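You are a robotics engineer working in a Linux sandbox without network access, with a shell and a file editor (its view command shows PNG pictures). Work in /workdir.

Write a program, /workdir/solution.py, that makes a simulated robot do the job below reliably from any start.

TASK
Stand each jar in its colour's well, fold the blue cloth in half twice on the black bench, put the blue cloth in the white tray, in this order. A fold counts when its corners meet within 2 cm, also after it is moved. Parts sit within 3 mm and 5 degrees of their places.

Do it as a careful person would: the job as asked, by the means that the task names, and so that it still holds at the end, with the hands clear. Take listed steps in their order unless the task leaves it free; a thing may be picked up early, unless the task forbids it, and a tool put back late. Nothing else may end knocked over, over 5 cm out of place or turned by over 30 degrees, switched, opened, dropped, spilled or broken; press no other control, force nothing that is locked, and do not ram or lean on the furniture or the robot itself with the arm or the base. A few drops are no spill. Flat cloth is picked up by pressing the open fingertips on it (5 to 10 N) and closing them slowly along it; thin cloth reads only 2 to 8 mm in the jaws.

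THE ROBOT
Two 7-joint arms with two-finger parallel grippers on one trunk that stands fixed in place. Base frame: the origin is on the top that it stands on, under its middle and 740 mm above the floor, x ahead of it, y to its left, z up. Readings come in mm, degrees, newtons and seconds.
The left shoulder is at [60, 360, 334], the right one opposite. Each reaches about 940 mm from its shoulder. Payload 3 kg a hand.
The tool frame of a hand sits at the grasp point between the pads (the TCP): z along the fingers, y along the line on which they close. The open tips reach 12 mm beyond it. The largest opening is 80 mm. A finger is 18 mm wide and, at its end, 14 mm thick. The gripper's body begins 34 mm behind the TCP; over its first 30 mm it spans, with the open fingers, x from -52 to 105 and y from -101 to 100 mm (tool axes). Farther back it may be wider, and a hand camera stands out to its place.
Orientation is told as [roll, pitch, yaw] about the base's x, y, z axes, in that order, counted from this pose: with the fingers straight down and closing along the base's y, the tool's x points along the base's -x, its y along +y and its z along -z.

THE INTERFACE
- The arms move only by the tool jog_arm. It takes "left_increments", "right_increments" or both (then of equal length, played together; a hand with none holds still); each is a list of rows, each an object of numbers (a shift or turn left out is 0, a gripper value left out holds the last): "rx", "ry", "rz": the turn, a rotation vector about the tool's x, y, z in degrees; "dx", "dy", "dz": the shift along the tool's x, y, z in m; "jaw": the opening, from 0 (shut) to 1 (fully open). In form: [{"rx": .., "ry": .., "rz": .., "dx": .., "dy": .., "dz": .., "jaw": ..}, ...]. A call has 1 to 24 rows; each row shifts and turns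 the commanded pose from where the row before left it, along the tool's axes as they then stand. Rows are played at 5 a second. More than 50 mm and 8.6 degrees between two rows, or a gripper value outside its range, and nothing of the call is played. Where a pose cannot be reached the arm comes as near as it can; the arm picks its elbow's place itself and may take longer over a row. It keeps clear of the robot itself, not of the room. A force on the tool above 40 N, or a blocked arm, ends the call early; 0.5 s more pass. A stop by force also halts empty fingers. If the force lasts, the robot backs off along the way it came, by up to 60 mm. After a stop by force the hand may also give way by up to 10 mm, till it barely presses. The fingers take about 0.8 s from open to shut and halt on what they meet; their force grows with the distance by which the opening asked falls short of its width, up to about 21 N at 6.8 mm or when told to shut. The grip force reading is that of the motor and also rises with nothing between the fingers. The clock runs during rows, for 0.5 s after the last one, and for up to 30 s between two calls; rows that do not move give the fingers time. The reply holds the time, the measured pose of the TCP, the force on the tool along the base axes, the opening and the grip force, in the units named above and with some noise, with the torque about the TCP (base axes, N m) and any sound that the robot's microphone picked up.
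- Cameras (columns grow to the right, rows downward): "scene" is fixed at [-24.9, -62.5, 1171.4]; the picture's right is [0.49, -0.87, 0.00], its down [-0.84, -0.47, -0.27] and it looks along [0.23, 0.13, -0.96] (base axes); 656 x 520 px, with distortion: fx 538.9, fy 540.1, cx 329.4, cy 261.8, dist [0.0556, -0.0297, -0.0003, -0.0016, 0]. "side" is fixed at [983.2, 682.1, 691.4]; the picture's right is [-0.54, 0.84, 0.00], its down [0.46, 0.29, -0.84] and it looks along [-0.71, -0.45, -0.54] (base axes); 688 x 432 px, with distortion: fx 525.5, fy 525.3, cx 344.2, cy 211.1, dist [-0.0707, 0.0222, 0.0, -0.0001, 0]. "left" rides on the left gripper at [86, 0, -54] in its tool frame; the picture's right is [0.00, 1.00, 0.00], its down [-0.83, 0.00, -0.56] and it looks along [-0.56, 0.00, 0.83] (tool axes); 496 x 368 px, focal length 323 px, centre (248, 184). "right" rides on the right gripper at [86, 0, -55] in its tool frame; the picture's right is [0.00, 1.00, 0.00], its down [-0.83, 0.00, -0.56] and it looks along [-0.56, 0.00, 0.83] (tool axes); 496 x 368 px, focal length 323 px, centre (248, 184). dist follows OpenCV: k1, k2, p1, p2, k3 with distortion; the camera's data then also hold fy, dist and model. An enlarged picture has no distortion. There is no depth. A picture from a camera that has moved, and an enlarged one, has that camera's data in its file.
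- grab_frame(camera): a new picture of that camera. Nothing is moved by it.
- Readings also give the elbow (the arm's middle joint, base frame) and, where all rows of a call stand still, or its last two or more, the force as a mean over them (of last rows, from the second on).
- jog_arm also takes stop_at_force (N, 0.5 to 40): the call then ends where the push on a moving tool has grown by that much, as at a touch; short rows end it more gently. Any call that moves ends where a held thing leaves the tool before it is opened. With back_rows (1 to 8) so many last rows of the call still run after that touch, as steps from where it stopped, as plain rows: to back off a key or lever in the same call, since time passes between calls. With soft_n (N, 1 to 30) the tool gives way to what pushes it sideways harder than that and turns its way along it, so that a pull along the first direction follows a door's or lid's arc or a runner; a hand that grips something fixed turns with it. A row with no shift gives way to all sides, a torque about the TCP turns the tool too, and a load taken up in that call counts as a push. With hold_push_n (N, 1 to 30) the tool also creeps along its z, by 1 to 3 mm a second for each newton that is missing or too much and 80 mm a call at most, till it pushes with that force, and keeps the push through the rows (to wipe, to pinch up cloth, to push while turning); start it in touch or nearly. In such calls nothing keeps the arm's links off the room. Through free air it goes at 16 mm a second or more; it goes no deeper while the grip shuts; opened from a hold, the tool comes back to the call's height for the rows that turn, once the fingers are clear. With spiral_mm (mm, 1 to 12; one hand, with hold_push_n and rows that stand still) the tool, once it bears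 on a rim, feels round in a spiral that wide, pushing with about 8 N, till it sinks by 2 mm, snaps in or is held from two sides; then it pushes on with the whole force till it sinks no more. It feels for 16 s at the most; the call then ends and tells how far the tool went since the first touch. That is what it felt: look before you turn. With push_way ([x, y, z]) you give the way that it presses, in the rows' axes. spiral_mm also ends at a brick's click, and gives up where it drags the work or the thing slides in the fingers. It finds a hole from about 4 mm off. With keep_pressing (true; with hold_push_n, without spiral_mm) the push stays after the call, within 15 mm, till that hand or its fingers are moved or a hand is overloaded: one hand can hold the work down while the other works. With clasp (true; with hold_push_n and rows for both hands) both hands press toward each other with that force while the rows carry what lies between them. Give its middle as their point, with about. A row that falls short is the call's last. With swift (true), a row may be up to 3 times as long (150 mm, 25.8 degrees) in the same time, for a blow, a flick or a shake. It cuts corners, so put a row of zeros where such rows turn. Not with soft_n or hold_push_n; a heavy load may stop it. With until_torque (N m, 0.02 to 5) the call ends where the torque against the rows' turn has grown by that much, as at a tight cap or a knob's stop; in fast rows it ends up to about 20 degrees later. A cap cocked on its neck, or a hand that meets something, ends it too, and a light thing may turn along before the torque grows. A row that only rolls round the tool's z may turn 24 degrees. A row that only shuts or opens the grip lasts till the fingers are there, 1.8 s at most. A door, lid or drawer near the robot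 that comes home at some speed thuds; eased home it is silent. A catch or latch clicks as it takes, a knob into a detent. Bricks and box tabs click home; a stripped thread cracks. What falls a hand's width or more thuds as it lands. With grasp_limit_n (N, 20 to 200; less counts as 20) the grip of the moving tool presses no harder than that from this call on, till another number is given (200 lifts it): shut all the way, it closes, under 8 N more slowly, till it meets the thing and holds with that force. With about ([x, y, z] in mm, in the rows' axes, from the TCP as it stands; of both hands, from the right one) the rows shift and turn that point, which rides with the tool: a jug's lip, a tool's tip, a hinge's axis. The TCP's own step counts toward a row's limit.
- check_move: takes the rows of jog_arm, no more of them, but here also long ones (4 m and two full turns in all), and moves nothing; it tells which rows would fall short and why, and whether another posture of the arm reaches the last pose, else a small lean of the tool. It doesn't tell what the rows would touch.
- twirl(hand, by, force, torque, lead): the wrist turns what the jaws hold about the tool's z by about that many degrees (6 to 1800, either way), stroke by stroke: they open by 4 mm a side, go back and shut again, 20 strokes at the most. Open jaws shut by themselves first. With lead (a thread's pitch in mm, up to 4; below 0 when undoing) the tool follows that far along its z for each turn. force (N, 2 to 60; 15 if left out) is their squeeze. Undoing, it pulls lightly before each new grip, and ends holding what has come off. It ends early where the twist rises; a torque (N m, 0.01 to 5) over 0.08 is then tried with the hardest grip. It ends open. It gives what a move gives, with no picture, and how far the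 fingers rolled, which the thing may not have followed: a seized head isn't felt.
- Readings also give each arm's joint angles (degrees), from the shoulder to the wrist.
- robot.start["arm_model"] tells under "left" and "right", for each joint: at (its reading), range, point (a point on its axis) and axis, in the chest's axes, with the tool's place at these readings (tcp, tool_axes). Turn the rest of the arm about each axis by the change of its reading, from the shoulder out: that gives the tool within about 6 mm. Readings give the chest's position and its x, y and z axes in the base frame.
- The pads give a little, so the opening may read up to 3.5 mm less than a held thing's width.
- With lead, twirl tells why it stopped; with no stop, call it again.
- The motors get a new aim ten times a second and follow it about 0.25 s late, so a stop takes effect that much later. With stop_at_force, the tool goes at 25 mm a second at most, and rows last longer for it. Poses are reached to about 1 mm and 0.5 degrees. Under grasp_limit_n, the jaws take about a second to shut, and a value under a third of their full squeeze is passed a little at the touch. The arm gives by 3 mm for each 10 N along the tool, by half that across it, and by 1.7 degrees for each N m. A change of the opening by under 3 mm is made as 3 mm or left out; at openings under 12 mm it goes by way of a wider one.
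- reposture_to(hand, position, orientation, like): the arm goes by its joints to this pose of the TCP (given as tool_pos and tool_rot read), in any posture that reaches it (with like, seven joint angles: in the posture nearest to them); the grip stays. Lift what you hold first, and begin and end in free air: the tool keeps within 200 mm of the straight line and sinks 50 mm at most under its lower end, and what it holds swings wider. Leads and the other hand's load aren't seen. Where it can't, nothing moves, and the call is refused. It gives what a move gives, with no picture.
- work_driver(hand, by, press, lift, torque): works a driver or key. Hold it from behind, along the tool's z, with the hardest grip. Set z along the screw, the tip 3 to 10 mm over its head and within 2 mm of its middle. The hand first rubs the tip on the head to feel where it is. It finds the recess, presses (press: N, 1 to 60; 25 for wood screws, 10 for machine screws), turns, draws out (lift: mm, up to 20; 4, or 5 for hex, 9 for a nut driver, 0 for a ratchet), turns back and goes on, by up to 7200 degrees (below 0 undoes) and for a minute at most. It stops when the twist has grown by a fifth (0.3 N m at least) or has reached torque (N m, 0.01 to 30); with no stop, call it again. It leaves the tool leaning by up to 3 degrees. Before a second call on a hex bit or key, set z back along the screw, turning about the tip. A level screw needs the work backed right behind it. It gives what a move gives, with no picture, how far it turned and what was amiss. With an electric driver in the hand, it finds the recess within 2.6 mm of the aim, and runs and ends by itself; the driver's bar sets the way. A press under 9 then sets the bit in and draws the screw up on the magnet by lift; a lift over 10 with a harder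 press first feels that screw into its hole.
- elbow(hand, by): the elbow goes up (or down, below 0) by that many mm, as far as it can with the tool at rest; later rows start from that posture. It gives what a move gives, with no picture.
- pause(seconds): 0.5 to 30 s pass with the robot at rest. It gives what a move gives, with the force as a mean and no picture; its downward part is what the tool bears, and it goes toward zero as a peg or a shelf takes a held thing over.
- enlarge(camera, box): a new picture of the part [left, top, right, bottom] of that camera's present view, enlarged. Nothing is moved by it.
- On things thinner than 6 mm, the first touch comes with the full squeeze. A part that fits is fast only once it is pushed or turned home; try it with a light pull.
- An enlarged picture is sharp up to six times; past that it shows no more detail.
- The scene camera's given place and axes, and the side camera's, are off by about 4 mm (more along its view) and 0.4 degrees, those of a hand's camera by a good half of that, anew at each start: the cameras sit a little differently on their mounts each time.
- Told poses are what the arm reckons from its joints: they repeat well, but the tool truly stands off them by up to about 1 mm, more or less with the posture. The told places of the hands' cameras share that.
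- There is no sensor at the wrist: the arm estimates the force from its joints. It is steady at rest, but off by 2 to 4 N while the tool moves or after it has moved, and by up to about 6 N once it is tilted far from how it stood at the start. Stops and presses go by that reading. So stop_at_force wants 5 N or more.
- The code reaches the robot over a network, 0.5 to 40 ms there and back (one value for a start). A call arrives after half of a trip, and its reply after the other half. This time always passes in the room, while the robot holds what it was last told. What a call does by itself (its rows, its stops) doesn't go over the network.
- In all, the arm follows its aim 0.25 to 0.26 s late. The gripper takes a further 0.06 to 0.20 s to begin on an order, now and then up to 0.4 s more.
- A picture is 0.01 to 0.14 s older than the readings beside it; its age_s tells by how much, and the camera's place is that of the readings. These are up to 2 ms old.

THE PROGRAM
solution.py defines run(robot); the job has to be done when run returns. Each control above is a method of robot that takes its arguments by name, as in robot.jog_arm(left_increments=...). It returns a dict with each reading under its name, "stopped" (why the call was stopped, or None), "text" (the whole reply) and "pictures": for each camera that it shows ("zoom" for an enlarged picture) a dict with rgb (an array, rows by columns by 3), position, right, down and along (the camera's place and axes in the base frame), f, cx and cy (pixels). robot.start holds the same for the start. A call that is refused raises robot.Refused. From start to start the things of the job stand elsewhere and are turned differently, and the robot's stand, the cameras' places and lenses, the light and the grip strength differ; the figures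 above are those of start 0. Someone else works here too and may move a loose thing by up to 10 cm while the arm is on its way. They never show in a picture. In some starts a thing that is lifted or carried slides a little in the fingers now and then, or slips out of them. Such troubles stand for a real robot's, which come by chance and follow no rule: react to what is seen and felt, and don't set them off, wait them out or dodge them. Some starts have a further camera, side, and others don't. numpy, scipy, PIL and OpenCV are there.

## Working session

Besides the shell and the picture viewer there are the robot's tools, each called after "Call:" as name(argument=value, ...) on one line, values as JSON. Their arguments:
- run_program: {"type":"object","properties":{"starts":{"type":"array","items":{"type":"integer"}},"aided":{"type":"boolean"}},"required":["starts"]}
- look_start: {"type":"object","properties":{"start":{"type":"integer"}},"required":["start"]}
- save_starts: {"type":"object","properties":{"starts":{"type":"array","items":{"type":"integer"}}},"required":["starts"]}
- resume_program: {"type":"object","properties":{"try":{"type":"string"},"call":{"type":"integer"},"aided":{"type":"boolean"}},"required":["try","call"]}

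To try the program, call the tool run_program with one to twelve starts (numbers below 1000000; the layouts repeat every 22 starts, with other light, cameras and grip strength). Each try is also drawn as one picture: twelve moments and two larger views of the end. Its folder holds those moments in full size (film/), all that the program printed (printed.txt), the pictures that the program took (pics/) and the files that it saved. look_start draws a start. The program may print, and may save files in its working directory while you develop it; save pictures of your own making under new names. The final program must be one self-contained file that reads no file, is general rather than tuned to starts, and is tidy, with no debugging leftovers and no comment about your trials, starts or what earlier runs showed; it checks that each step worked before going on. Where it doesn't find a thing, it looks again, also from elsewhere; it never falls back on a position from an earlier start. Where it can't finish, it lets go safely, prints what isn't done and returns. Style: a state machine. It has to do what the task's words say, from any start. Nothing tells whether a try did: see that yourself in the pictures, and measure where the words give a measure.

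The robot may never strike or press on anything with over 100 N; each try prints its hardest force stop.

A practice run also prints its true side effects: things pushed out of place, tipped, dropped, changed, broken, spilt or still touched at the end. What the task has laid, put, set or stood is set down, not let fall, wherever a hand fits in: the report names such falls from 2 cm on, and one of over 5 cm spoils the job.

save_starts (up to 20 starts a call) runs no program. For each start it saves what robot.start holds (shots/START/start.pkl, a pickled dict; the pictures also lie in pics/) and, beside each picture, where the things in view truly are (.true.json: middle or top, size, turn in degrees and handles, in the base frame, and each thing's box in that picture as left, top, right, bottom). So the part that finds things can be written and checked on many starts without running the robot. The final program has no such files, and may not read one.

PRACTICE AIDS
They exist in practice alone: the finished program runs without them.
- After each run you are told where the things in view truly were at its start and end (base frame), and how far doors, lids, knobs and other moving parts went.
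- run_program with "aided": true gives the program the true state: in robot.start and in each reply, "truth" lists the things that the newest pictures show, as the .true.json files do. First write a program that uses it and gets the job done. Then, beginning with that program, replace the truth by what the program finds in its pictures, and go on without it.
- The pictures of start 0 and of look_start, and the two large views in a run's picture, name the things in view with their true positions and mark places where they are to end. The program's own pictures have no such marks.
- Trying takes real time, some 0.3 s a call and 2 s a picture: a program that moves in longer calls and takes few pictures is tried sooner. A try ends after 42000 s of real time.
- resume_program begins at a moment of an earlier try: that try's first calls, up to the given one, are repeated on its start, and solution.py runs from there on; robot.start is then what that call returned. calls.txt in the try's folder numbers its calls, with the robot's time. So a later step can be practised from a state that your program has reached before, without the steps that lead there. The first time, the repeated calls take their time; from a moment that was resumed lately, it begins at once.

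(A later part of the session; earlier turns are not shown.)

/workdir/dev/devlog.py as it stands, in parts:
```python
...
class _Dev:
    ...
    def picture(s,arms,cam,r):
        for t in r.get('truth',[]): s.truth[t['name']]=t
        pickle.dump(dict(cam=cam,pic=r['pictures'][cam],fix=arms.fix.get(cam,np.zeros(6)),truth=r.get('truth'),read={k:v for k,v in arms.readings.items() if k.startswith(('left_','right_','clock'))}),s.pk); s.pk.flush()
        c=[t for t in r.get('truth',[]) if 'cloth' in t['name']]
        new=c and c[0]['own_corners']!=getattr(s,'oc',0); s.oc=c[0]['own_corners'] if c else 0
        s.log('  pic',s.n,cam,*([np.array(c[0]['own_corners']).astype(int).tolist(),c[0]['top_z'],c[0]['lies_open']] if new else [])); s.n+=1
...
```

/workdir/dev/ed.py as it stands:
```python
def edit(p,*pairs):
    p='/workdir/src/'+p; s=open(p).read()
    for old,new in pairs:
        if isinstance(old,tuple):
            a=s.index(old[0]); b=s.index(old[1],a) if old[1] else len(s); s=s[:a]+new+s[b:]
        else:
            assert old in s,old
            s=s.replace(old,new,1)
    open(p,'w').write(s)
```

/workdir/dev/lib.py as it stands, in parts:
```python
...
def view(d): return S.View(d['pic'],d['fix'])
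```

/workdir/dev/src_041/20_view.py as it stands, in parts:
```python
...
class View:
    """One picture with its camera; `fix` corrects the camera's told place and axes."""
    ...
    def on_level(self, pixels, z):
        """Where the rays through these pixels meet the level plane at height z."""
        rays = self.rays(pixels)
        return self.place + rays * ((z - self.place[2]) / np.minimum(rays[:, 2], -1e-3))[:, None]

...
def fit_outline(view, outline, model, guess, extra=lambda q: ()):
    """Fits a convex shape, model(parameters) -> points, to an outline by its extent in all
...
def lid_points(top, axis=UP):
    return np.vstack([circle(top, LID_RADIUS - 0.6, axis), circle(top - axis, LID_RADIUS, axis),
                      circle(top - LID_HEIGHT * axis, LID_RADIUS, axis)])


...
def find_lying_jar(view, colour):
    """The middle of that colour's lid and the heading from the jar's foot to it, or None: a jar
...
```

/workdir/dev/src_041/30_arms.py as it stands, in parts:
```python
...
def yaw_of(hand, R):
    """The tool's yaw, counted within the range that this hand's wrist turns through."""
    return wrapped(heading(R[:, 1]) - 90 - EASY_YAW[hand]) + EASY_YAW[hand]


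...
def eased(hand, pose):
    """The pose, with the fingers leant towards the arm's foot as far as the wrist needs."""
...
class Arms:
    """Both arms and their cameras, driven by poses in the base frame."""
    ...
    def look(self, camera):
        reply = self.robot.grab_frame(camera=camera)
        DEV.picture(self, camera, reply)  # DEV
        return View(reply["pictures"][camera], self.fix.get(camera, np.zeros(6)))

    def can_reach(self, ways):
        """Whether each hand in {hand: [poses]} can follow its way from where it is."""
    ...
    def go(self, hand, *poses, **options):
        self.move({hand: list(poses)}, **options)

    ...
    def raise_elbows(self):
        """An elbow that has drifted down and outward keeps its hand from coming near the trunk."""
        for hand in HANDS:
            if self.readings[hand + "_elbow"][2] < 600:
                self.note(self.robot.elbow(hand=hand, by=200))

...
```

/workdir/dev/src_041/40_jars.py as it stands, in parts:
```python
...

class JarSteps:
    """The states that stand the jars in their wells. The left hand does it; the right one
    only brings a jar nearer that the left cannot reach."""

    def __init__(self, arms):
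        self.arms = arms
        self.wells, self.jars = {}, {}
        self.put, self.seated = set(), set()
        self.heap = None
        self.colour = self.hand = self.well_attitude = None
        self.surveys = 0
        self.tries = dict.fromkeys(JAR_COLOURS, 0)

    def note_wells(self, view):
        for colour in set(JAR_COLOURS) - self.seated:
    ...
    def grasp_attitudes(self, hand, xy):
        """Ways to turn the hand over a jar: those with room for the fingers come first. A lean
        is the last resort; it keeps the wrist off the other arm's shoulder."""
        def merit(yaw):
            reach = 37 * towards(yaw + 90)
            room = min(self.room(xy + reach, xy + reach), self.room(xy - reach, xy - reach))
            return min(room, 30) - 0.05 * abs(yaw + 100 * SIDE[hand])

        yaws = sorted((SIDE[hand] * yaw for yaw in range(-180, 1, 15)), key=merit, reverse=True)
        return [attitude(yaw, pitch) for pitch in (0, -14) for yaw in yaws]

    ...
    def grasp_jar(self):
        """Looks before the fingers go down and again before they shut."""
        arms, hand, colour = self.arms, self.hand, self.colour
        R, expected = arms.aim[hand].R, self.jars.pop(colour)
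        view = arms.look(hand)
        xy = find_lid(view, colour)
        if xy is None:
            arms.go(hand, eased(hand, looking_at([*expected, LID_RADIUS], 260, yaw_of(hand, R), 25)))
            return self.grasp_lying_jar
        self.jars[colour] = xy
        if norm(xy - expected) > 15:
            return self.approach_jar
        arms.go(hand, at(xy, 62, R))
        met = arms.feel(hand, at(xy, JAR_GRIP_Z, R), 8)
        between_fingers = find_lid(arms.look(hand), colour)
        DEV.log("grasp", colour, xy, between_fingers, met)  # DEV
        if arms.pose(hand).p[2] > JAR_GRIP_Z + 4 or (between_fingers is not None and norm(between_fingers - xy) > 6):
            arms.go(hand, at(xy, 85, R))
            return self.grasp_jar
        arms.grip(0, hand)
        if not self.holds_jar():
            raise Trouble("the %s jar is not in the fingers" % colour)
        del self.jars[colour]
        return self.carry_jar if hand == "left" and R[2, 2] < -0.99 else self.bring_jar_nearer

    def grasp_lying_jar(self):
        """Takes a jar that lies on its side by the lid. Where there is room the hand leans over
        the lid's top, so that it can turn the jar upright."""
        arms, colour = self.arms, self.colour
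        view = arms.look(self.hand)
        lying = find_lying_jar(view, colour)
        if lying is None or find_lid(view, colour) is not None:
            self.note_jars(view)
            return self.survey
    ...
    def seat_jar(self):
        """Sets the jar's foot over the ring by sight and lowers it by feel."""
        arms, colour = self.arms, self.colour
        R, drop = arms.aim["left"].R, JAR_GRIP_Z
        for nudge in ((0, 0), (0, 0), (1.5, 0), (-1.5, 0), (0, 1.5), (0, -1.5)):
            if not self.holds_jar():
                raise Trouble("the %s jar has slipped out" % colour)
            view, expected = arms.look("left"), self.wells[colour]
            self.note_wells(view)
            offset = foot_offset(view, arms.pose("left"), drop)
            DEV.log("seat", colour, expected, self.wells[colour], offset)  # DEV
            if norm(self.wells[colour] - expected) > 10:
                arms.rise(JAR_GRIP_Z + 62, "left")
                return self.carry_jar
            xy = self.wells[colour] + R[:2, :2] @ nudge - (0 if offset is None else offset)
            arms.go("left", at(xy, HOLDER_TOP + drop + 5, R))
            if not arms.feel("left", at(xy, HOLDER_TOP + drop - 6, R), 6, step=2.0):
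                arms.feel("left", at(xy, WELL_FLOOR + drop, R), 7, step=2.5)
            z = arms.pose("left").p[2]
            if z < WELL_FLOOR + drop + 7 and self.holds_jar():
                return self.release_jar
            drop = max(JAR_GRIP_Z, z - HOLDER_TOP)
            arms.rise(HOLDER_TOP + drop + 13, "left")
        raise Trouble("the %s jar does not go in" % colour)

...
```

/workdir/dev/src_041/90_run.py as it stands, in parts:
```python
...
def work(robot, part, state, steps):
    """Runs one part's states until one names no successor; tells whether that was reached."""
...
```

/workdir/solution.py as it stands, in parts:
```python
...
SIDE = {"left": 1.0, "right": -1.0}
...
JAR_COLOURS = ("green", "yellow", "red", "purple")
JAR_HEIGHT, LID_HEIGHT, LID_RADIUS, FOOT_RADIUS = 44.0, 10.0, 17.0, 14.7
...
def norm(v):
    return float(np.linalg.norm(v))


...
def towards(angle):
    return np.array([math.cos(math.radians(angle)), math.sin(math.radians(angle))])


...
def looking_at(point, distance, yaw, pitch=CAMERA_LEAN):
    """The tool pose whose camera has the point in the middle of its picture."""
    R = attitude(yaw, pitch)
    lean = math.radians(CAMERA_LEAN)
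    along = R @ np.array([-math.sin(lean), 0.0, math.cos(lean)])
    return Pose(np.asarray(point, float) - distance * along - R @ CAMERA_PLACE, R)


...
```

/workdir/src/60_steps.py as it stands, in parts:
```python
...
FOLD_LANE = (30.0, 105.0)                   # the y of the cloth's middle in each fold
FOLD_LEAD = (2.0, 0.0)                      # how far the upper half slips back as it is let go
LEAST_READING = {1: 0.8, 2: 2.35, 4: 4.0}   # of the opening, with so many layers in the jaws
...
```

```bash
cd /workdir; grep -E "^(fix|seat|check |grasp|TROUBLE)" runs/043_start14/log.txt | cut -c1-200 | head -40; for d in runs/038* runs/043*; do echo $(basename $d) $(grep -c "^seat" $d/log.txt) $(grep -c "^released" $d/log.txt); done | tr '\n' ';'; sed -n 1,215p src/20_view.py
```

```text
fix right [-0.3  1.3 -2.2 -0.1 -0.   0.1] 4
fix left [ 0.7  0.5  2.8 -0.1 -0.5 -0.1] 4
grasp green [ 417.8 -248.3] [ 417.8 -247.4] False
seat green [199.2 -28.9] [197.5 -29.7] [-0.3 -0.4]
seat green [197.5 -29.7] [197.3 -30. ] [-0.1 -0.2]
seat green [197.3 -30. ] [197.3 -29.7] [0. 0.]
seat green [197.3 -29.7] [197.3 -30.1] [0. 0.]
seat green [197.3 -30.1] [197.3 -29.8] [0.1 0.1]
seat green [197.3 -29.8] [197.2 -29.8] [0.1 0.1]
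grasp yellow [ 435.7 -144.4] [ 436.7 -142. ] False
seat yellow [197.2 -89.1] [197.3 -89.8] [-0.5 -0.9]
seat yellow [197.3 -89.8] [197.5 -89.5] [-0.3 -0.4]
seat yellow [197.5 -89.5] [197.6 -89.4] [-0.3 -0.4]
seat yellow [197.6 -89.4] [197.4 -90.2] [-0.5 -0.9]
seat yellow [197.4 -90.2] [197.7 -89.7] [-0.4 -0.7]
seat yellow [197.7 -89.7] [197.5 -89.8] [-0.4 -0.6]
grasp purple [351.1 -33. ] [351.6 -31.8] False
seat purple [ 197.  -207.4] [ 197.4 -210.2] [-0.3 -0.4]
seat purple [ 197.4 -210.2] [ 197.8 -210.3] [-0.2 -0.3]
seat purple [ 197.8 -210.3] [ 197.7 -210. ] [-0.3 -0.4]
grasp red [293.7  35.3] [294.5  37.5] False
seat red [ 198.7 -151.1] [ 198.8 -149.7] [-1.1 -1.8]
seat red [ 198.8 -149.7] [ 198.6 -150.2] [-1.3 -2.1]
seat red [ 198.6 -150.2] [ 198.7 -150. ] [-1.1 -1.9]
seat red [ 198.7 -150. ] [ 198.6 -149.7] [-1.1 -1.9]
seat red [ 198.6 -149.7] [ 198.6 -150.2] [-1.1 -1.9]
seat red [ 198.6 -150.2] [ 198.9 -150.1] [-1.1 -1.8]
TROUBLE the red jar does not go in
grasp red [ 331.6 -151.9] [ 331.8 -150.1] False
seat red [ 198.9 -150.1] [ 198.7 -149.9] [-0.5 -0.9]
check {'yellow': array([199.3, -88.9]), 'purple': array([ 199.9, -207.6]), 'red': array([ 199.5, -148.3]), 'green': array([199.4, -29.5])} {'yellow', 'purple', 'red', 'green'} {}
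038_start0 3 3;038_start1 6 4;038_start10 6 4;038_start11 4 4;038_start2 4 4;038_start3 4 4;038_start4 5 4;038_start5 5 4;038_start6 5 4;038_start7 11 4;038_start8 7 4;038_start9 4 4;043_start12 11 4;043_start13 4 4;043_start14 22 4;043_start15 4 4;043_start16 4 3;043_start17 5 4;043_start18 4 4;043_start3 4 4;043_start4 4 4;043_start5 4 4;043_start6 4 4;043_start8 7 4;# ---------------------------------------------------------------- pictures

class View:
    """One picture with its camera; `fix` corrects the camera's told place and axes."""

    def __init__(self, picture, fix=np.zeros(6)):
        self.picture = picture
        self.rgb = picture["rgb"]
        self.size = np.array(self.rgb.shape[1::-1])
        self.focal = np.array([picture["f"], picture.get("fy", picture["f"])])
        self.middle = np.array([picture["cx"], picture["cy"]]) - 0.5
        self.dist = np.asarray(picture.get("dist", np.zeros(5)), float)
        axes = np.column_stack([picture["right"], picture["down"], picture["along"]])
        self.place = np.asarray(picture["position"], float) + axes @ fix[:3]
        self.axes = axes @ Rotation.from_rotvec(fix[3:], degrees=True).as_matrix()
        self._hsv = None

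    def project(self, points):
        local = (np.atleast_2d(points) - self.place) @ self.axes
        flat = local[:, :2] / np.maximum(local[:, 2:], 1e-3)
        if self.dist.any():
            rays = np.column_stack([flat, np.ones(len(flat))])
            flat = cv2.projectPoints(rays, np.zeros(3), np.zeros(3), np.eye(3), self.dist)[0][:, 0]
        return self.middle + self.focal * flat

    def rays(self, pixels):
        flat = (np.atleast_2d(pixels).astype(float) - self.middle) / self.focal
        if self.dist.any():
            flat = cv2.undistortPoints(flat[:, None], np.eye(3), self.dist)[:, 0]
        return np.column_stack([flat, np.ones(len(flat))]) @ self.axes.T

    def on_level(self, pixels, z):
        """Where the rays through these pixels meet the level plane at height z."""
        rays = self.rays(pixels)
        return self.place + rays * ((z - self.place[2]) / np.minimum(rays[:, 2], -1e-3))[:, None]

    def shows(self, pixels, margin=1.0):
        return np.all((pixels >= margin) & (pixels <= self.size - 1 - margin), axis=-1)

    @property
    def hsv(self):
        """Hue, saturation and value after the colour cast is taken out."""
        if self._hsv is None:
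            rgb = cv2.GaussianBlur(self.rgb.astype(np.float32), (0, 0), 0.6)
            pixels = rgb[::3, ::3].reshape(-1, 3)
            high, low = pixels.max(1), pixels.min(1)
            grey = pixels[(high - low < 0.35 * high) & (high > 30) & (high < 235)]
            cast = np.median(grey / grey.mean(1, keepdims=True), 0) if len(grey) > 50 else 1.0
            self._hsv = cv2.cvtColor((rgb / cast / 255).astype(np.float32), cv2.COLOR_RGB2HSV)
        return self._hsv

    def mask(self, colour):
        hue, saturation, value = np.moveaxis(self.hsv, 2, 0)
        near = np.abs(wrapped(hue - HUES[colour])) < 22
        if colour == "blue":
            return near & (saturation > 0.3) & (saturation * value > 0.05)
        return near & (saturation > 0.22) & (saturation * value > 0.09)

    def outlines(self, colour, least=12):
        mask = cv2.morphologyEx(self.mask(colour).astype(np.uint8), cv2.MORPH_CLOSE, np.ones((3, 3)))
        found, _ = cv2.findContours(mask, cv2.RETR_EXTERNAL, cv2.CHAIN_APPROX_NONE)
        return [c[:, 0].astype(float) for c in found if len(c) >= least]

    def value_at(self, points):
        pixels = self.project(points)
        pixels = np.rint(pixels[self.shows(pixels)]).astype(int)
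        return self.hsv[pixels[:, 1], pixels[:, 0]]

    def brightness_map(self, xs, ys, z):
        """The brightness on a level grid, rows by x; NaN where it is out of view or blue."""
        grid = np.array(np.meshgrid(xs, ys, [z], indexing="ij")).reshape(3, -1).T
        pixels = np.float32(self.project(grid)).reshape(len(xs), len(ys), 2)
        brightness = np.where(self.mask("blue"), np.float32("nan"), self.hsv[..., 2])
        return cv2.remap(brightness, pixels, None, cv2.INTER_LINEAR, borderValue=math.nan)


FAN = np.array([towards(a) for a in range(0, 360, 10)])


def fit_outline(view, outline, model, guess, extra=lambda q: ()):
    """Fits a convex shape, model(parameters) -> points, to an outline by its extent in all
    directions; extra(parameters) gives further errors to keep small. Returns the parameters
    and the misfit in mm that most directions stay within."""
    reach = outline @ FAN.T
    free = view.shows(outline[reach.argmax(0)])
    if free.sum() < len(FAN) / 2:
        return np.asarray(guess, float), math.inf
    seen = reach.max(0)[free]
    scale = norm(model(guess).mean(0) - view.place) / view.focal[0]

    def misfit(q):
        bleed = 0.6 + 1.4 * math.tanh(q[-1])  # of the colour past the true edge, in pixels
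        gaps = (view.project(model(q[:-1])) @ FAN[free].T).max(0) + bleed - seen
        return np.concatenate([gaps * scale, extra(q[:-1]), [0.3 * q[-1]]])

    fit = least_squares(misfit, [*guess, 0.0], loss="cauchy", f_scale=0.5 + 0.5 * scale, max_nfev=30)
    return fit.x[:-1], float(np.percentile(np.abs(fit.fun[:len(seen)]), 75)) / max(1.0, scale)


def best_fit(view, colour, height, model, tolerance):
    """The place of the patch of that colour that fits model(xy) best, or None."""
    best = None
    for outline in view.outlines(colour):
        xy, misfit = fit_outline(view, outline, model, view.on_level(outline, height).mean(0)[:2])
        if misfit < tolerance:
            best, tolerance = xy, misfit
    return best


def lid_points(top, axis=UP):
    return np.vstack([circle(top, LID_RADIUS - 0.6, axis), circle(top - axis, LID_RADIUS, axis),
                      circle(top - LID_HEIGHT * axis, LID_RADIUS, axis)])


def find_ring(view, colour):
    """The middle of that colour's well, or None."""
    return best_fit(view, colour, HOLDER_TOP, lambda xy: circle([*xy, HOLDER_TOP], RING_RADIUS), 0.7)


def find_lid(view, colour, top=JAR_HEIGHT):
    """The axis of that colour's jar if it stands upright with its top at that height."""
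    return best_fit(view, colour, top, lambda xy: lid_points(np.array([*xy, top])), 1.2)


def find_lying_jar(view, colour):
    """The middle of that colour's lid and the heading from the jar's foot to it, or None: a jar
    on its side shows as a band of colour with a white body to one side."""
    body, flanks = (np.array([(back, way * aside) for back in range(10, 35, 4) for aside in asides
                              for way in (1, -1)]) for asides in ((3, 8, 13), (20, 24)))
    best, least = None, 0.55
    for outline in view.outlines(colour):
        centre, sides, _ = cv2.minAreaRect(np.float32(view.on_level(outline, LID_RADIUS)[:, :2]))
        if not 28 < max(sides) < 48:
            continue

        def whiteness(marks, angle):
            xy = centre - marks @ np.array([towards(angle), towards(angle + 90)])
            _, saturation, value = view.value_at(np.insert(xy, 2, LID_RADIUS, axis=1)).T
            return np.sum((saturation < 0.25) & (value > 0.6 * np.percentile(view.hsv[::4, ::4, 2], 99.8))) / len(xy)

        angles = np.arange(0.0, 360.0, 4.0)
        scores = np.array([whiteness(body, a) - 0.7 * whiteness(flanks, a) for a in angles])
        if scores.max() > least:
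            least = scores.max()
            best = np.array(centre), heading(sum(map(towards, angles[scores > least - 0.1])))
    return best


def find_lying_lid(view, colour, axis):
    """The middle of that colour's lid if its jar lies with that heading from foot to lid."""
    along = np.append(towards(axis), 0.0)
    return best_fit(view, colour, LID_RADIUS,
                    lambda xy: lid_points([*xy, LID_RADIUS] + LID_HEIGHT / 2 * along, along), 1.5)


def find_seated_jar(view, colour):
    """The middle of that colour's well if that colour's lid stands over it, else None."""
    def lid(xy):
        return lid_points(np.array([*xy, WELL_FLOOR + JAR_HEIGHT]))

    xy = best_fit(view, colour, HOLDER_TOP,
                  lambda xy: np.vstack([lid(xy), circle([*xy, HOLDER_TOP], RING_RADIUS)]), 1.2)
    if xy is None:
        return None
    hole = view.value_at(np.vstack([circle([*xy, HOLDER_TOP], r) for r in (6, 12)]))[:, 2]
    ring = view.value_at(circle([*xy, HOLDER_TOP], RING_RADIUS - 2.5))[:, 2]
    return xy if len(hole) and np.percentile(hole, 25) > 0.5 * np.median(ring) else None


def foot_offset(view, pose, drop):
    """How far the foot of the jar in the fingers, `drop` below the TCP, stands off the TCP's
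    plumb line. It is told by the white body's end against the dark; None if none is seen."""
    near = unit(np.append((view.place - pose.p)[:2], 0.0))
    spans = np.arange(FOOT_RADIUS - 16, FOOT_RADIUS + 12, 0.1)
    edges = []
    for aside in (-3.0, 0.0, 3.0):
        line = pose.p - drop * UP + aside * np.cross(UP, near) + spans[:, None] * near
        _, saturation, value = view.value_at(line).T
        white = value * (1 - saturation)
        dark = np.flatnonzero(white < 0.55 * np.median(white[:30]))
        if len(white) == len(spans) and len(dark) and dark[0] > 30:
            edges.append(spans[dark[0]] - math.sqrt(FOOT_RADIUS ** 2 - aside ** 2))
    return float(np.median(edges)) * near[:2] if len(edges) > 1 else None


def calibrated(pictures):
    """The correction of a hand's camera that makes its views of the wells agree."""
    sightings = []
    for picture in pictures:
        view = View(picture)
        for colour in JAR_COLOURS:
            xy = find_ring(view, colour)
            if xy is not None and view.shows(view.project(circle([*xy, HOLDER_TOP], RING_RADIUS))).all():
                sightings.append((colour, picture, xy, view.project([*xy, HOLDER_TOP])))
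    colours = sorted({s[0] for s in sightings})
    if len(sightings) < len(colours) + 4:
        return None

    def misfit(q):
        wells = dict(zip(colours, q[6:].reshape(-1, 2)))
        gaps = [View(picture, q[:6]).on_level(pixel, HOLDER_TOP)[0, :2] - wells[colour]
                for colour, picture, _, pixel in sightings]
        return np.concatenate([np.ravel(gaps) / 0.3, q[:3] / (2.0, 2.0, 3.5), q[3:6] / 0.35])

    guess = [np.mean([s[2] for s in sightings if s[0] == c], 0) for c in colours]
    fit = least_squares(misfit, np.concatenate([np.zeros(6), *guess]))
    return fit.x[:6] if np.abs(fit.fun).max() < 6 else None


def find_cloth(view, z=CLOTH_THICKNESS):
    """The outline of the largest blue thing, carried onto that level, or None."""
    outlines = [view.on_level(o, z)[:, :2] for o in view.outlines("blue", 60)]
    outlines = [o for o in outlines if np.abs(o.mean(0) - WORK_MIDDLE).max() < 600]
    return max(outlines, key=area, default=None)
```

```bash
cd /workdir; for r in 043_start12 038_start7 043_start8 038_start8; do echo == $r; awk '/STATE seat_jar/{f=1} /STATE (release|recover)/{f=0} f' runs/$r/log.txt | grep -E "^seat|^  t" | awk '/^seat/{if(l)print s,l; s=$0; l=""} /^  t/{if($4 ~ /,(5[0-9]|4[0-9])\]/) l=$4} END{print s,l}' | sed 's/\[0,[-0-9]*,-1[0-9]*\]//' | cut -c1-100; done; grep -B8 -A3 "held thing left" runs/043_start18/log.txt | cut -c1-150 | head -40; grep -E "^(lying|released|STATE grasp_lying)" runs/043_start18/log.txt | cut -c1-330
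```

```text
== 043_start12
seat green [197.3 -29.7] [197.5 -29.3] [0.6 1. ] [198,-30,59]
seat green [197.4 -29.8] [197.5 -29.7] [0.3 0.5] [196,-29,45]
seat yellow [197.4 -89.8] [197.5 -89.7] [-0.5 -0.8] [198,-88,44]
seat purple [ 197.5 -209.7] [ 197.3 -210.1] [-0.2 -0.4] [197,-209,44]
seat red [ 197.6 -150.4] [ 197.4 -149.8] [-0.1 -0.3] [198,-150,45]
== 038_start7
seat purple [ 196.8 -209.8] [ 196.9 -209.6] [0.  0.1] [197,-210,44]
seat yellow [196.2 -90. ] [196.9 -89.8] [-0.7 -1.3] [198,-89,58]
seat yellow [196.9 -89.8] [196.6 -89.8] [-0.9 -1.6] [197,-88,44]
seat green [196.6 -30.4] [197.  -29.9] [-0.1 -0.1] [197,-30,59]
seat green [197.  -29.9] [197.1 -29.7] [0.2 0.3] [197,-30,59]
seat green [197.3 -30.1] [197.  -29.5] [0.1 0.1] [196,-31,59]
seat green [197.  -29.5] [196.5 -30.4] [0.2 0.3] [196,-29,44]
seat red [ 196.4 -149.7] [ 196.9 -149.9] [-0.5 -0.9] [197,-149,44]
== 043_start8
seat green [196.4 -29.4] [197. -29.] [0.2 0.3] [197,-29,59]
seat green [196.7 -29. ] [196.7 -28.8] [0.3 0.4] [196,-30,44]
seat red [ 197.1 -150.1] [ 196.4 -149.3] [0.5 0.8] [196,-150,44]
seat purple [ 197.5 -208.2] [ 196.7 -209. ] [0.2 0.4] [197,-209,45]
seat yellow [197.1 -89.2] [196.6 -89. ] [0.4 0.6] [197,-89,45]
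== 038_start8
seat green [196.7 -29.9] [196.8 -29.5] [-1.  -1.6] [198,-28,59]
seat green [196.8 -29.5] [197.  -28.9] [-0.9 -1.5] [198,-27,58]
seat green [197.  -28.9] [195.8 -29.7] [-1.1 -1.8] [198,-27,59]
seat green [195.8 -29.7] [196.7 -29. ] [-1.1 -1.8] [197,-27,44]
seat red [ 196.1 -149.8] [ 196.6 -149.3] [0.4 0.6] [196,-149,44]
seat purple [ 196.4 -209.1] [ 196.6 -209. ] [0.5 0.8] [197,-210,44]
seat yellow [196.7 -89.4] [196.1 -89. ] [-0.5 -0.9] [196,-87,44]
released yellow {'yellow'} {'green': array([168.8, 131.6]), 'red': array([ 246.8, -306. ]), 'purple': array([ 277.5, -219.6])} {'rough paste jar': ([277.0, -219.0, 22.0], 0), 'coarse paste jar': ([246.0, -307.0, 22.0], 0), 'medium paste jar': ([196.0, -91.0, 28.0], 0), 'fine paste jar': ([166.0, 131.0, 22.0], 0)}
released green {'green', 'yellow'} {'red': array([ 246.8, -306. ]), 'purple': array([ 278.2, -220.6])} {'rough paste jar': ([277.0, -219.0, 22.0], 0), 'coarse paste jar': ([246.0, -307.0, 22.0], 0), 'medium paste jar': ([196.0, -91.0, 28.0], 0), 'fine paste jar': ([196.0, -30.0, 28.0], 0)}
released red {'green', 'red', 'yellow'} {'purple': array([ 277.6, -218.3])} {'rough paste jar': ([277.0, -219.0, 22.0], 0), 'coarse paste jar': ([196.0, -150.0, 28.0], 0), 'medium paste jar': ([196.0, -91.0, 28.0], 0), 'fine paste jar': ([196.0, -30.0, 28.0], 0)}
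released purple {'green', 'red', 'purple', 'yellow'} {} {'rough paste jar': ([196.0, -209.0, 28.0], 0), 'coarse paste jar': ([196.0, -150.0, 28.0], 0), 'medium paste jar': ([196.0, -91.0, 28.0], 0), 'fine paste jar': ([196.0, -30.0, 28.0], 0)}
```

```bash
cd /workdir; awk '/released red/{f=1} f' runs/043_start18/log.txt | grep -E "^(STATE gr|  pic|grasp|TROUBLE|released)|^  t" | grep -B1 -A1 "STATE grasp_jar" | sed 's/ F\[.*//' | tr '\n' ' ' | sed 's/--/\n/g' | cut -c1-150; cat > dev/p.py <<'EOF'
import sys,pickle,numpy as np,cv2
def pics(run):
    out=[];f=open(f'/workdir/runs/{run}/pics.pkl','rb')
    while True:
        try: out.append(pickle.load(f))
        except EOFError: return out
if __name__=='__main__':
    tiles=[]; C={}
    for a in sys.argv[1:]:
        run,k=a.split(':'); C.setdefault(run,None); C[run]=C[run] or pics(run)
        im=cv2.resize(C[run][int(k)]['pic']['rgb'],(496,368)); cv2.putText(im,a,(5,15),0,0.5,(255,0,0)); tiles.append(im)
    while len(tiles)%3: tiles.append(tiles[0]*0)
    cv2.imwrite('/workdir/view/m.png',np.vstack([np.hstack(tiles[i:i+3]) for i in range(0,len(tiles),3)])[:,:,::-1])
EOF
```

```text
  t106.0 (9s) L [278,-219,85][0,0,180] STATE grasp_jar   pic 24 left 
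   t125.8 (16s) L [275,-219,85][0,0,180] STATE grasp_jar   pic 27 left 
   t146.2 (16s) L [278,-218,85][0,0,-180] STATE grasp_jar   pic 30 left 
   t163.7 (14s) L [276,-219,86][0,0,-180] STATE grasp_jar   pic 33 left 
   t181.9 (16s) L [277,-219,86][0,0,-180] STATE grasp_jar   pic 36 left 
   t199.7 (16s) L [275,-219,85][0,0,180] STATE grasp_jar   pic 39 left 
   t218.8 (14s) L [276,-219,83][0,0,-180] STATE grasp_jar   pic 42 left 
```

```bash
cd /workdir; python3 dev/p.py 043_start18:24 043_start18:27 043_start18:42 043_start16:31 043_start16:19 043_start16:20; awk '/t218.8/{f=1} f' runs/043_start18/log.txt | head -14 | cut -c1-120
```

```text
  t218.8 (14s) L [276,-219,83][0,0,-180] F[-1,0,1] o59.8 q[70,33,0,112,0,36,-110] R [491,-599,400][0,0,0] F[0,0,0] o60.0
STATE grasp_jar
  pic 42 left
  t219.5 (3s) L [277,-219,61][0,0,-180] F[-1,0,0] o59.8 q[69,36,0,111,0,34,-110] R [491,-598,400][0,0,0] F[0,0,0] o60.0 
  t221.1 (4s) L [277,-218,38][0,0,-180] F[0,0,2] o59.8 q[70,38,-1,110,1,32,-111] R [491,-599,400][0,0,0] F[0,0,0] o60.0 
  pic 43 left
grasp purple [ 276.8 -218.6] [ 278.6 -218.8] False
  t222.7 (6s) L [277,-218,38][0,0,-180] F[0,0,2] o33.8 q[70,38,-1,110,1,32,-111] R [491,-599,400][0,0,0] F[0,0,0] o60.0 
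STATE carry_jar
  t226.0 (12s) L [196,-208,74][0,0,-120] F[0,0,-1] o33.8 q[90,30,-12,119,12,32,-52] R [491,-599,400][0,0,0] F[0,0,0] o60
STATE seat_jar
  pic 44 left
seat purple [ 195.1 -209.7] [ 196.5 -209.7] [0.1 0.1]
  t226.8 (4s) L [197,-209,66][0,0,-120] F[0,1,2] o33.8 q[89,32,-12,119,12,31,-52] R [491,-599,400][0,0,0] F[0,0,0] o60.0
```

View /workdir/view/m.png

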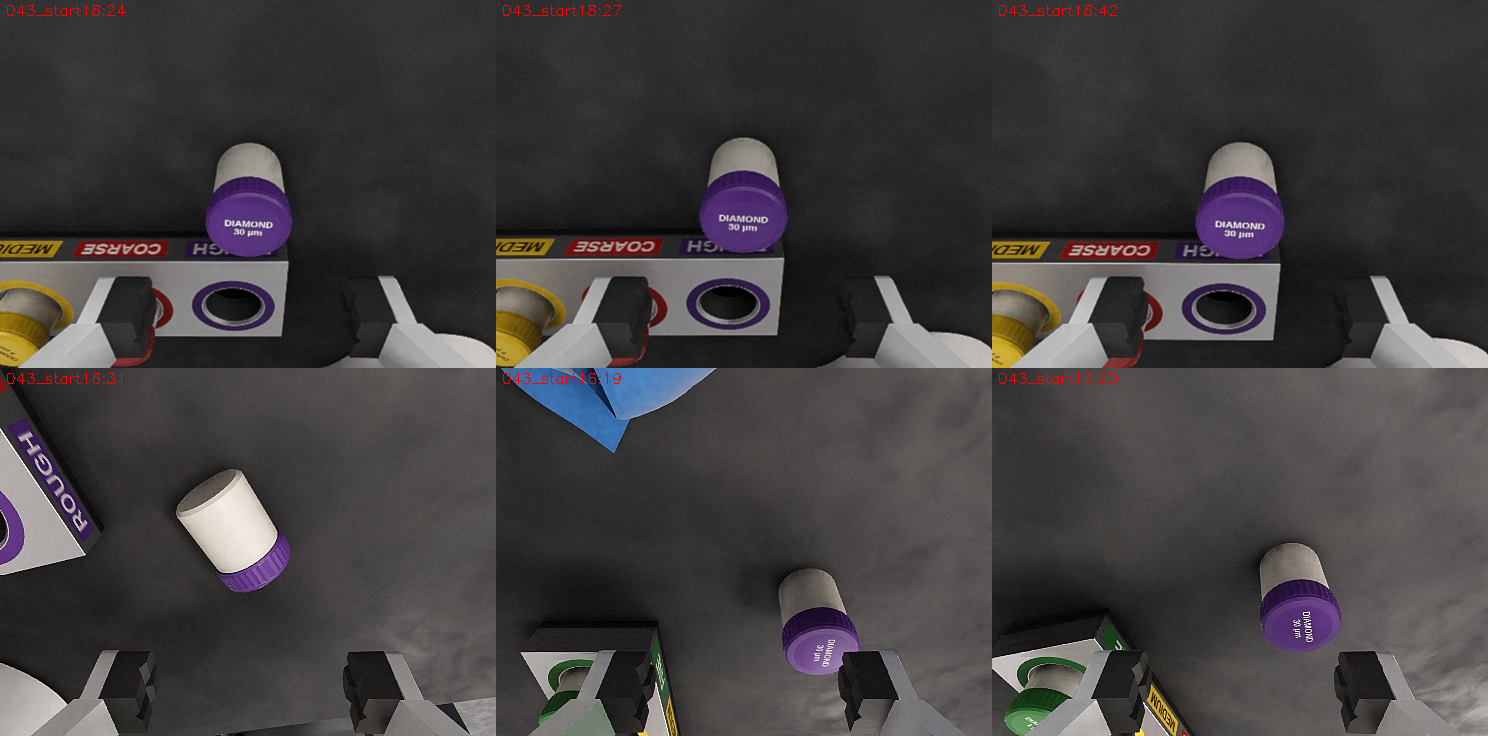

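```bash
cd /workdir; grep -B14 -m1 "WARN posture left -138" runs/043_start12/log.txt | sed 's/ F\[[^]]*\]//g' | cut -c1-190; sed -n 215,360p src/20_view.py
```

```text
STATE lay_in
  t241.7 (28s) L [454,135,317][0,0,-90] o1.9 q[-19,-22,46,137,18,60,-75] R [455,-120,317][0,0,90] o2.2 q[43,-14,-11,136,-3,58,-56] 
  t243.4 (14s) L [454,152,317][0,0,-90] o1.9 q[-19,-23,44,139,19,60,-78] R [454,-137,317][0,0,90] o2.2 q[42,-16,-12,138,-4,58,-57] stopped in row 6 (left hand): the force on the tool changed
stretched 255.31514057416518 289.60015538669865
  t244.1 (6s) L [454,149,317][0,0,-90] o1.9 q[-19,-23,45,138,18,60,-76] R [454,-133,317][0,0,90] o2.2 q[42,-15,-12,137,-4,58,-57] 
  pic 48 side [[450, 169, 27], [474, 121, 284], [454, -146, 304], [452, -134, 30]] 320.0 0.12
  t250.4 (60s) L [272,149,52][0,0,-90] o1.9 q[-45,-29,112,164,81,27,-100] R [271,-133,51][0,0,90] o2.2 q[50,7,-2,170,3,3,-45] 
  t252.0 (14s) L [272,149,52][0,0,-90] o1.9 q[-45,-29,112,164,81,27,-100] R [271,-133,52][0,0,90] o44.0 q[49,7,-2,170,3,3,-45] 
  t253.9 (15s) L [272,149,53][0,0,-90] o1.9 q[-45,-29,112,164,81,27,-100] R [272,-132,142][2,2,90] o44.0 q[54,-16,-8,170,-5,30,-40] 
STATE take_neighbour
  t256.3 (19s) L [272,149,53][0,0,-90] o1.9 q[-45,-29,112,164,81,27,-100] R [420,-42,326][0,18,90] o79.9 q[50,-4,-4,122,-13,75,-39] 
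  pic 49 right [[478, 169, 1], [291, 123, 17], [300, -137, 3], [473, -140, 2]] 55.0 0.75
inspect 311.0890958718332 True 4 True 79
  t257.4 (7s) L [272,149,52][0,0,-90] o44.4 q[-45,-29,112,164,81,27,-100] R [420,-42,326][0,18,90] o79.9 q[50,-4,-4,122,-13,75,-39] 
WARN posture left -138 [-13.1, -40.1, 71.8, 166.9, 54.9, 49.3, -82.9] [272.0, 149.1, 142.5]


def find_bench_edge(view):
    """The x of the bench's front edge, seen from above it as a step in brightness, or None."""
    xs = view.place[0] + np.arange(20.0, 220.0, 0.5)
    seen = view.brightness_map(xs, view.place[1] + np.arange(-300.0, 300.0, 4.0), 0.0)
    steps = np.log((seen[8:] + 0.02) / (seen[:-8] + 0.02))
    rows = np.isfinite(steps).sum(1) > 20
    profile = np.zeros(len(steps))
    profile[rows] = np.abs(np.nanmedian(steps[rows], 1))
    peak = (np.abs(np.arange(len(profile)) - profile.argmax()) < 12) & (profile > 0.5 * profile.max())
    return float(np.average(xs[4:-4][peak], weights=profile[peak])) if profile.max() > 0.12 else None


Tray = namedtuple("Tray", "middle turn")


def find_tray(view, about):
    """The white square near that place whose rim stands out from the bench all round, or None."""
    marks = np.arange(-420.0, 421.0, 4.0)
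    seen = view.brightness_map(about[0] + marks, about[1] + marks, TRAY_RIM)
    known = np.isfinite(seen)
    if known.sum() < 2000:
        return None
    dark, bright = np.percentile(seen[known], (8, 95))
    white = np.float32(np.where(known, np.sign(seen - (0.55 * dark + 0.45 * bright)), 0))
    x, y = np.meshgrid(*[np.arange(-200.0, 201.0, 4.0)] * 2, indexing="ij")
    best, least = None, 0.5
    for turn in np.arange(0.0, 90.0, 2.0):
        c, s = towards(turn)
        out = np.maximum(np.abs(c * x + s * y), np.abs(c * y - s * x)) - TRAY_SIDE / 2
        rim, round_it = (out < 0) & (out > -30), (out > 0) & (out < 20)
        score = cv2.filter2D(white, -1, np.float32(rim / rim.sum() - round_it / round_it.sum()) / 2,
                             borderType=cv2.BORDER_CONSTANT)
        if score.max() > least:
            best, least = Tray(about + marks[list(np.unravel_index(score.argmax(), score.shape))], turn), score.max()
    DEV.log("tray", best, least)  # DEV
    return best


def outside_tray(tray, points):
    """How far each point lies outside the tray's rim; below zero within it."""
    axes = np.column_stack([towards(tray.turn), towards(tray.turn + 90)])
    return np.abs((points - tray.middle) @ axes).max(-1) - TRAY_SIDE / 2


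def cloth_borders(view, z):
    """All points of the borders of what is blue, carried onto that level."""
    return np.vstack([np.zeros((0, 2)), *(view.on_level(o, z)[:, :2] for o in view.outlines("blue", 40))])


def find_lower_corner(view, near, outward, z):
    """The corner of the cloth on the bench that lies near that place and points that way, given
    as the signs of x and y; None if it is not seen."""
    points = (cloth_borders(view, z) - near) * outward
    points = points[np.abs(points).max(1) < 70]
    if len(points) < 30:
        return None
    tip = points[points.sum(1).argmax()]
    reaches = []
    for axis in (0, 1):
        strips = np.floor((tip - points)[:, 1 - axis] / 6)
        reaches.append([points[strips == k, axis].max() for k in range(5) if (strips == k).any()])
    return near + outward * np.array([np.median(r) for r in reaches]) if min(map(len, reaches)) > 2 else None


def find_side(view, near, way):
    """The y of the cloth's side that lies near that place and faces that way, or None."""
    back, out = ((cloth_borders(view, CLOTH_THICKNESS / 2) - near) * [-1, way]).T
    strips = [out[(np.floor(back / 6) == k) & (np.abs(out) < 18)] for k in range(5)]
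    reaches = [strip.max() for strip in strips if len(strip)]
    return near[1] + way * float(np.median(reaches)) if len(reaches) > 3 else None


Corner = namedtuple("Corner", "index xy inward angle")


class Shape:
    """The cloth's outline on the bench, as evenly spaced points going anticlockwise."""
    SPACING = 2.0

    def __init__(self, outline):
        if cv2.contourArea(np.float32(outline), oriented=True) < 0:
            outline = outline[::-1]
        smooth = sum(np.roll(outline, k, 0) for k in range(-2, 3)) / 5
        closed = np.vstack([smooth, smooth[:1]])
        run = np.append(0, np.cumsum(np.linalg.norm(np.diff(closed, axis=0), axis=1)))
        marks = np.arange(0, run[-1], self.SPACING)
        self.points = np.column_stack([np.interp(marks, run, c) for c in closed.T])
        self.area = area(self.points)
        middle, sides, self.turn = cv2.minAreaRect(np.float32(self.points))
        self.middle, self.sides = np.array(middle), np.array(sides)

    def stretch(self, index, length):
        """The points from that one on for that length; backwards if it is negative."""
        steps = np.arange(int(abs(length) / self.SPACING) + 1) * int(np.sign(length))
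        return self.points[(index + steps) % len(self.points)]

    def corner_at(self, index):
        xy = self.points[index]
        ahead, back = (unit(self.stretch(index, way)[-8:].mean(0) - xy) for way in (44, -44))
        angle = (heading(back) - heading(ahead)) % 360
        return Corner(index, xy, towards(heading(ahead) + angle / 2), angle)

    def corners(self, widest=125):
        every = [self.corner_at(index) for index in range(len(self.points))]
        angles = np.array([corner.angle for corner in every])
        sharpest = np.min([np.roll(angles, k) for k in range(-15, 16)], 0)
        return [c for c, least in zip(every, sharpest) if c.angle == least and c.angle < widest]

    def ends(self):
        """The two points of the outline that are farthest apart, as corners."""
        gaps = np.linalg.norm(self.points[:, None] - self.points, axis=2)
        return [self.corner_at(index) for index in np.unravel_index(gaps.argmax(), gaps.shape)]

    def nearest(self, xy):
        return int(np.linalg.norm(self.points - xy, axis=1).argmin())

    def farthest(self, direction):
        return int((self.points @ direction).argmax())

    def side(self, first, second):
        """The points from one index on to the other."""
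        return self.stretch(first, (second - first) % len(self.points) * self.SPACING)

    def box(self):
        """The indices of the corners of a cloth that lies square to the bench: front right,
        front left, back left and back right."""
        return [self.farthest(towards(angle)) for angle in (-45, 45, 135, -135)]

    def box_corners(self):
        """Those corners, as the meeting points of the sides' last stretches."""
        return np.array([self.inset(index, 1, 0.0, 0.0)[0] for index in self.box()])

    def inset(self, index, way, first, second):
        """The point so far inside the two sides that leave a corner, that way and the other,
        and the direction of the second side."""
        lines = [line_through(self.stretch(index, sense * 70)[4:]) for sense in (way, -way)]
        inward = np.array([sense * left_of(line[1]) for sense, line in zip((way, -way), lines)])
        depths = [normal @ line[0] + depth for normal, line, depth in zip(inward, lines, (first, second))]
        return np.linalg.lstsq(inward, depths, rcond=None)[0], lines[1][1]
```

```bash
cd /workdir; cp -r src dev/src_043; cat > /tmp/e1.py <<'EOF'
import sys; sys.path.insert(0,'dev')
from ed import edit
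edit('20_view.py',
(('def best_fit(view, colour, height, model, tolerance):','def lid_points('),
'''def trimmed(outline, size):
    """The outline without its thin parts, such as a label that adjoins a lid in the picture."""
    mask = cv2.fillPoly(np.zeros(size[::-1], np.uint8), [np.int32(outline)], 1)
    depth = cv2.distanceTransform(mask, cv2.DIST_L2, 5)
    radius = 0.7 * depth.max()
    body = cv2.distanceTransform(np.uint8(depth <= radius), cv2.DIST_L2, 5) <= radius + 1
    found, _ = cv2.findContours(mask * body, cv2.RETR_EXTERNAL, cv2.CHAIN_APPROX_NONE)
    return max(found, key=len)[:, 0].astype(float)


def best_fit(view, colour, height, model, tolerance, trim=False):
    """The place of the patch of that colour that fits model(xy) best, or None."""
    best, outlines = None, view.outlines(colour)
    for outline in [trimmed(outline, view.size) for outline in outlines] if trim else outlines:
        xy, misfit = fit_outline(view, outline, model, view.on_level(outline, height).mean(0)[:2])
        if misfit < tolerance:
            best, tolerance = xy, misfit
    return best


'''),
(('def find_lid(view, colour, top=JAR_HEIGHT):','def find_lying_jar('),
'''def find_lid(view, colour, near=None):
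    """The axis of that colour's jar if it stands upright on the bench, or None. Near a place
    where it is expected, it is also told from things of its colour behind it."""
    def lid(xy):
        return lid_points(np.array([*xy, JAR_HEIGHT]))

    xy = best_fit(view, colour, JAR_HEIGHT, lid, 1.2)
    if xy is not None or near is None:
        return xy
    xy = best_fit(view, colour, JAR_HEIGHT, lid, 1.2, trim=True)
    return xy if xy is not None and norm(xy - near) < 15 else None


'''))
edit('40_jars.py',
('''        xy = find_lid(view, colour)
        if xy is None:
            arms.go(hand, eased(hand, looking_at([*expected, LID_RADIUS], 260, yaw_of(hand, R), 25)))
            return self.grasp_lying_jar
''','''        xy = find_lid(view, colour, expected)
        if xy is None:
            self.stand_back(expected)
            return self.grasp_lying_jar
'''),
('''        view = arms.look(hand)
        xy = find_lid(view, colour, expected)''','''        xy = find_lid(arms.look(hand), colour, expected)'''),
('between_fingers = find_lid(arms.look(hand), colour)','between_fingers = find_lid(arms.look(hand), colour, xy)'),
('''    def grasp_lying_jar(self):''','''    def stand_back(self, xy):
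        """Takes the hand up for a wider view of that place, as steep as the arm can give."""
        arms, hand = self.arms, self.hand
        yaws = (yaw_of(hand, arms.aim[hand].R), -60 * SIDE[hand], 0)
        poses = (eased(hand, looking_at([*xy, LID_RADIUS], 260, yaw, pitch)) for pitch in (25, 10, 0) for yaw in yaws)
        arms.go(hand, next((pose for pose in poses if arms.can_reach({hand: [pose]})), arms.aim[hand]))

    def grasp_lying_jar(self):'''),
('''            return min(room, 30) - 0.05 * abs(yaw + 100 * SIDE[hand])
''','''            return min(room, 30) - 0.05 * abs(yaw + 100 * SIDE[hand]) - 12 * self.yaws[self.colour].count(yaw)
'''),
('''        """Ways to turn the hand over a jar: those with room for the fingers come first. A lean
        is the last resort; it keeps the wrist off the other arm's shoulder."""''',
'''        """Ways to turn the hand over a jar: those with room for the fingers come first, unless
        the jar was not seen from there. A lean is the last resort; it keeps the wrist off the
        other arm's shoulder."""'''),
('''        self.tries = dict.fromkeys(JAR_COLOURS, 0)
''','''        self.tries = dict.fromkeys(JAR_COLOURS, 0)
        self.yaws = {colour: [] for colour in JAR_COLOURS}   # from which a jar was not seen
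'''),
('''            self.stand_back(expected)
''','''            self.yaws[colour].append(round(yaw_of(hand, R)))
            self.stand_back(expected)
'''),
('''        for nudge in ((0, 0), (0, 0), (1.5, 0), (-1.5, 0), (0, 1.5), (0, -1.5)):''','''        for nudge in NUDGES:'''),
('''R[:2, :2] @ nudge''','''nudge'''),
('''

class JarSteps:''','''
NUDGES = [radius * towards(angle + 15 * radius) for radius, step in ((0.0, 180), (1.8, 60), (3.6, 45))
          for angle in range(135, 495, step)]   # where a jar's foot feels for its well


class JarSteps:'''))
edit('60_steps.py',('''FOLD_LEAD = (2.0, 0.0)                      # how far the upper half slips back as it is let go''',
'''FOLD_LEAD = (2.0, 2.5)                      # how far the top layer slips back as it is let go'''))
edit('30_arms.py',('''            if self.readings[hand + "_elbow"][2] < 600:''','''            if self.readings[hand + "_elbow"][2] < 600 or abs(self.readings[hand + "_joint angles"][2]) > 35:'''))
EOF
python3 /tmp/e1.py; python3 dev/build.py; sed -n 8,16p src/40_jars.py; cat > /tmp/t.py <<'EOF'
import sys; sys.path[:0]=['/workdir','/workdir/dev']
import os; os.chdir('/tmp')
from p import pics
import solution as S, numpy as np
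print(np.round(S.NUDGES,1).tolist())
P=pics('043_start18')
for k in (24,27,30,33,36,39,42,43):
    v=S.View(P[k]['pic'],P[k]['fix']); print(k,S.find_lid(v,'purple'),S.find_lid(v,'purple',np.array([277,-219.])))
P=pics('043_start16')
for k in (31,34,37,32,33,35,36):
    v=S.View(P[k]['pic'],P[k]['fix']); print(k,S.find_lid(v,'purple',np.array([303,-265.])),S.find_lying_jar(v,'purple'))
print([t for t in P[31]['truth'] if 'rough' in t['name']])
EOF
python3 /tmp/t.py
```

```text
CALIBRATION_VIEWS = {  # yaw, pitch and distance
    "left": ((-10, 34, 450), (-30, 10, 180), (-130, 15, 180), (-140, 15, 380), (-80, 30, 260), (-100, 0, 220)),
    "right": ((10, 34, 450), (10, 25, 190), (-60, 25, 200), (-60, 34, 380), (50, 20, 260), (0, 10, 240))}

NUDGES = [radius * towards(angle + 15 * radius) for radius, step in ((0.0, 180), (1.8, 60), (3.6, 45))
          for angle in range(135, 495, step)]   # where a jar's foot feels for its well


class JarSteps:
[[-0.0, 0.0], [0.0, -0.0], [-1.7, 0.6], [-1.3, -1.2], [0.4, -1.8], [1.7, -0.6], [1.3, 1.2], [-0.4, 1.8], [-3.6, -0.6], [-2.1, -2.9], [0.6, -3.6], [2.9, -2.1], [3.6, 0.6], [2.1, 2.9], [-0.6, 3.6], [-2.9, 2.1]]
24 None [ 278.02095187 -218.58446013]
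27 None [ 277.84321532 -218.18335126]
30 None [ 277.80206589 -218.5083291 ]
33 None [ 277.61933392 -218.20897964]
36 None [ 277.2688651  -218.72464302]
39 None [ 277.33336425 -218.55161353]
42 [ 276.8171425  -218.59086411] [ 276.8171425  -218.59086411]
43 [ 278.61098272 -218.82478245] [ 278.61098272 -218.82478245]
31 None (array([ 305.65481567, -270.99151611]), -74.00000000000001)
34 None (array([ 305.15151978, -270.34545898]), -74.00000000000001)
37 None (array([ 305.62182617, -270.50262451]), -74.00000000000001)
32 None (array([ 306.43203735, -272.16775513]), -74.00000000000001)
33 None None
35 None (array([ 304.29678345, -266.56771851]), -74.00000000000001)
36 None None
[{'name': 'rough paste jar', 'centre': [299.0, -249.0, 17.0], 'size': [34.0, 34.0, 44.0], 'yaw': -162.0, 'tilt': 88, 'foot_top_z': [-8.0, 41.0]}]
```

```bash
cd /workdir; python3 - <<'EOF'
import sys; sys.path.insert(0,'dev')
from ed import edit
edit('40_jars.py',('''towards(angle + 15 * radius)''','towards(angle)'),('range(135, 495, step)','range(160, 520, step)'))
EOF
grep -B3 "^released yellow" runs/043_start16/log.txt | cut -c1-60; grep -E " 12[2-8]\.[0-9] s" runs/043_start16/calls.txt; cat > dev/x7.py <<'EOF'
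def run(robot):
    arms = Arms(robot); arms.fix = {"right": np.array([2,0,1.5,-.1,.2,0]), "left": np.array([-1.1,-2.5,1.2,-.1,0,0])}
    jars = JarSteps(arms); jars.put = {"green","red","yellow"}
    print(work(robot, jars, jars.survey, 40))
EOF
python3 dev/build.py dev/x7.py
```

```text
  t124.4 (4s) L [197,-87,44][0,0,-120] F[0,-1,3] o46.2 q[46,
  t125.3 (2s) L [196,-87,130][0,0,-120] F[0,0,-1] o46.2 q[36
  pic 30 left
released yellow {'green', 'red', 'yellow'} {'purple': array(
115 123.3 s jog_arm
116 124.4 s jog_arm
117 125.3 s jog_arm
118 125.3 s grab_frame
119 125.7 s check_move
120 128.0 s jog_arm
121 128.0 s grab_frame
```

Call:
resume_program(try="043_start16", call=118, aided=true)

```text
start 16: the program ran to its end; ended at 310 s after 113 calls; force stops 0; side effects: none; picture: runs/044_start16/film.png
truly, at the start (base frame, mm): rough paste jar middle [290.0, 61.0, 22.0], turned -79.0 degrees; coarse paste jar middle [338.0, -293.0, 22.0], turned -149.0 degrees; medium paste jar middle [162.0, 135.0, 22.0], turned 175.0 degrees; fine paste jar middle [446.0, -105.0, 22.0], turned -62.0 degrees; blue cloth middle [272.0, 213.0, 24.0], its own corners [[231.0, 102.0, 1.0], [255.0, 242.0, 1.0], [354.0, 299.0, 1.0], [290.0, 303.0, 22.0]], 18% lying open; black bench top [150.0, 200.0, 0.0], turned 90.0 degrees; tray top [296.0, 545.0, 4.0], turned 61.0 degrees; white tray middle [296.0, 545.0, 15.0], turned 61.0 degrees
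truly, at the end (base frame, mm): rough paste jar middle [282.0, -215.0, 22.0], turned 168.0 degrees; coarse paste jar middle [196.0, -150.0, 28.0], turned -164.0 degrees; medium paste jar middle [196.0, -90.0, 28.0], turned 161.0 degrees; fine paste jar middle [196.0, -30.0, 28.0], turned -77.0 degrees; blue cloth middle [272.0, 213.0, 24.0], its own corners [[231.0, 102.0, 1.0], [255.0, 242.0, 1.0], [354.0, 299.0, 1.0], [290.0, 303.0, 22.0]], 18% lying open; black bench top [150.0, 200.0, 0.0], turned 90.0 degrees; tray top [296.0, 545.0, 4.0], turned 61.0 degrees; white tray middle [296.0, 545.0, 15.0], turned 61.0 degrees
False
```

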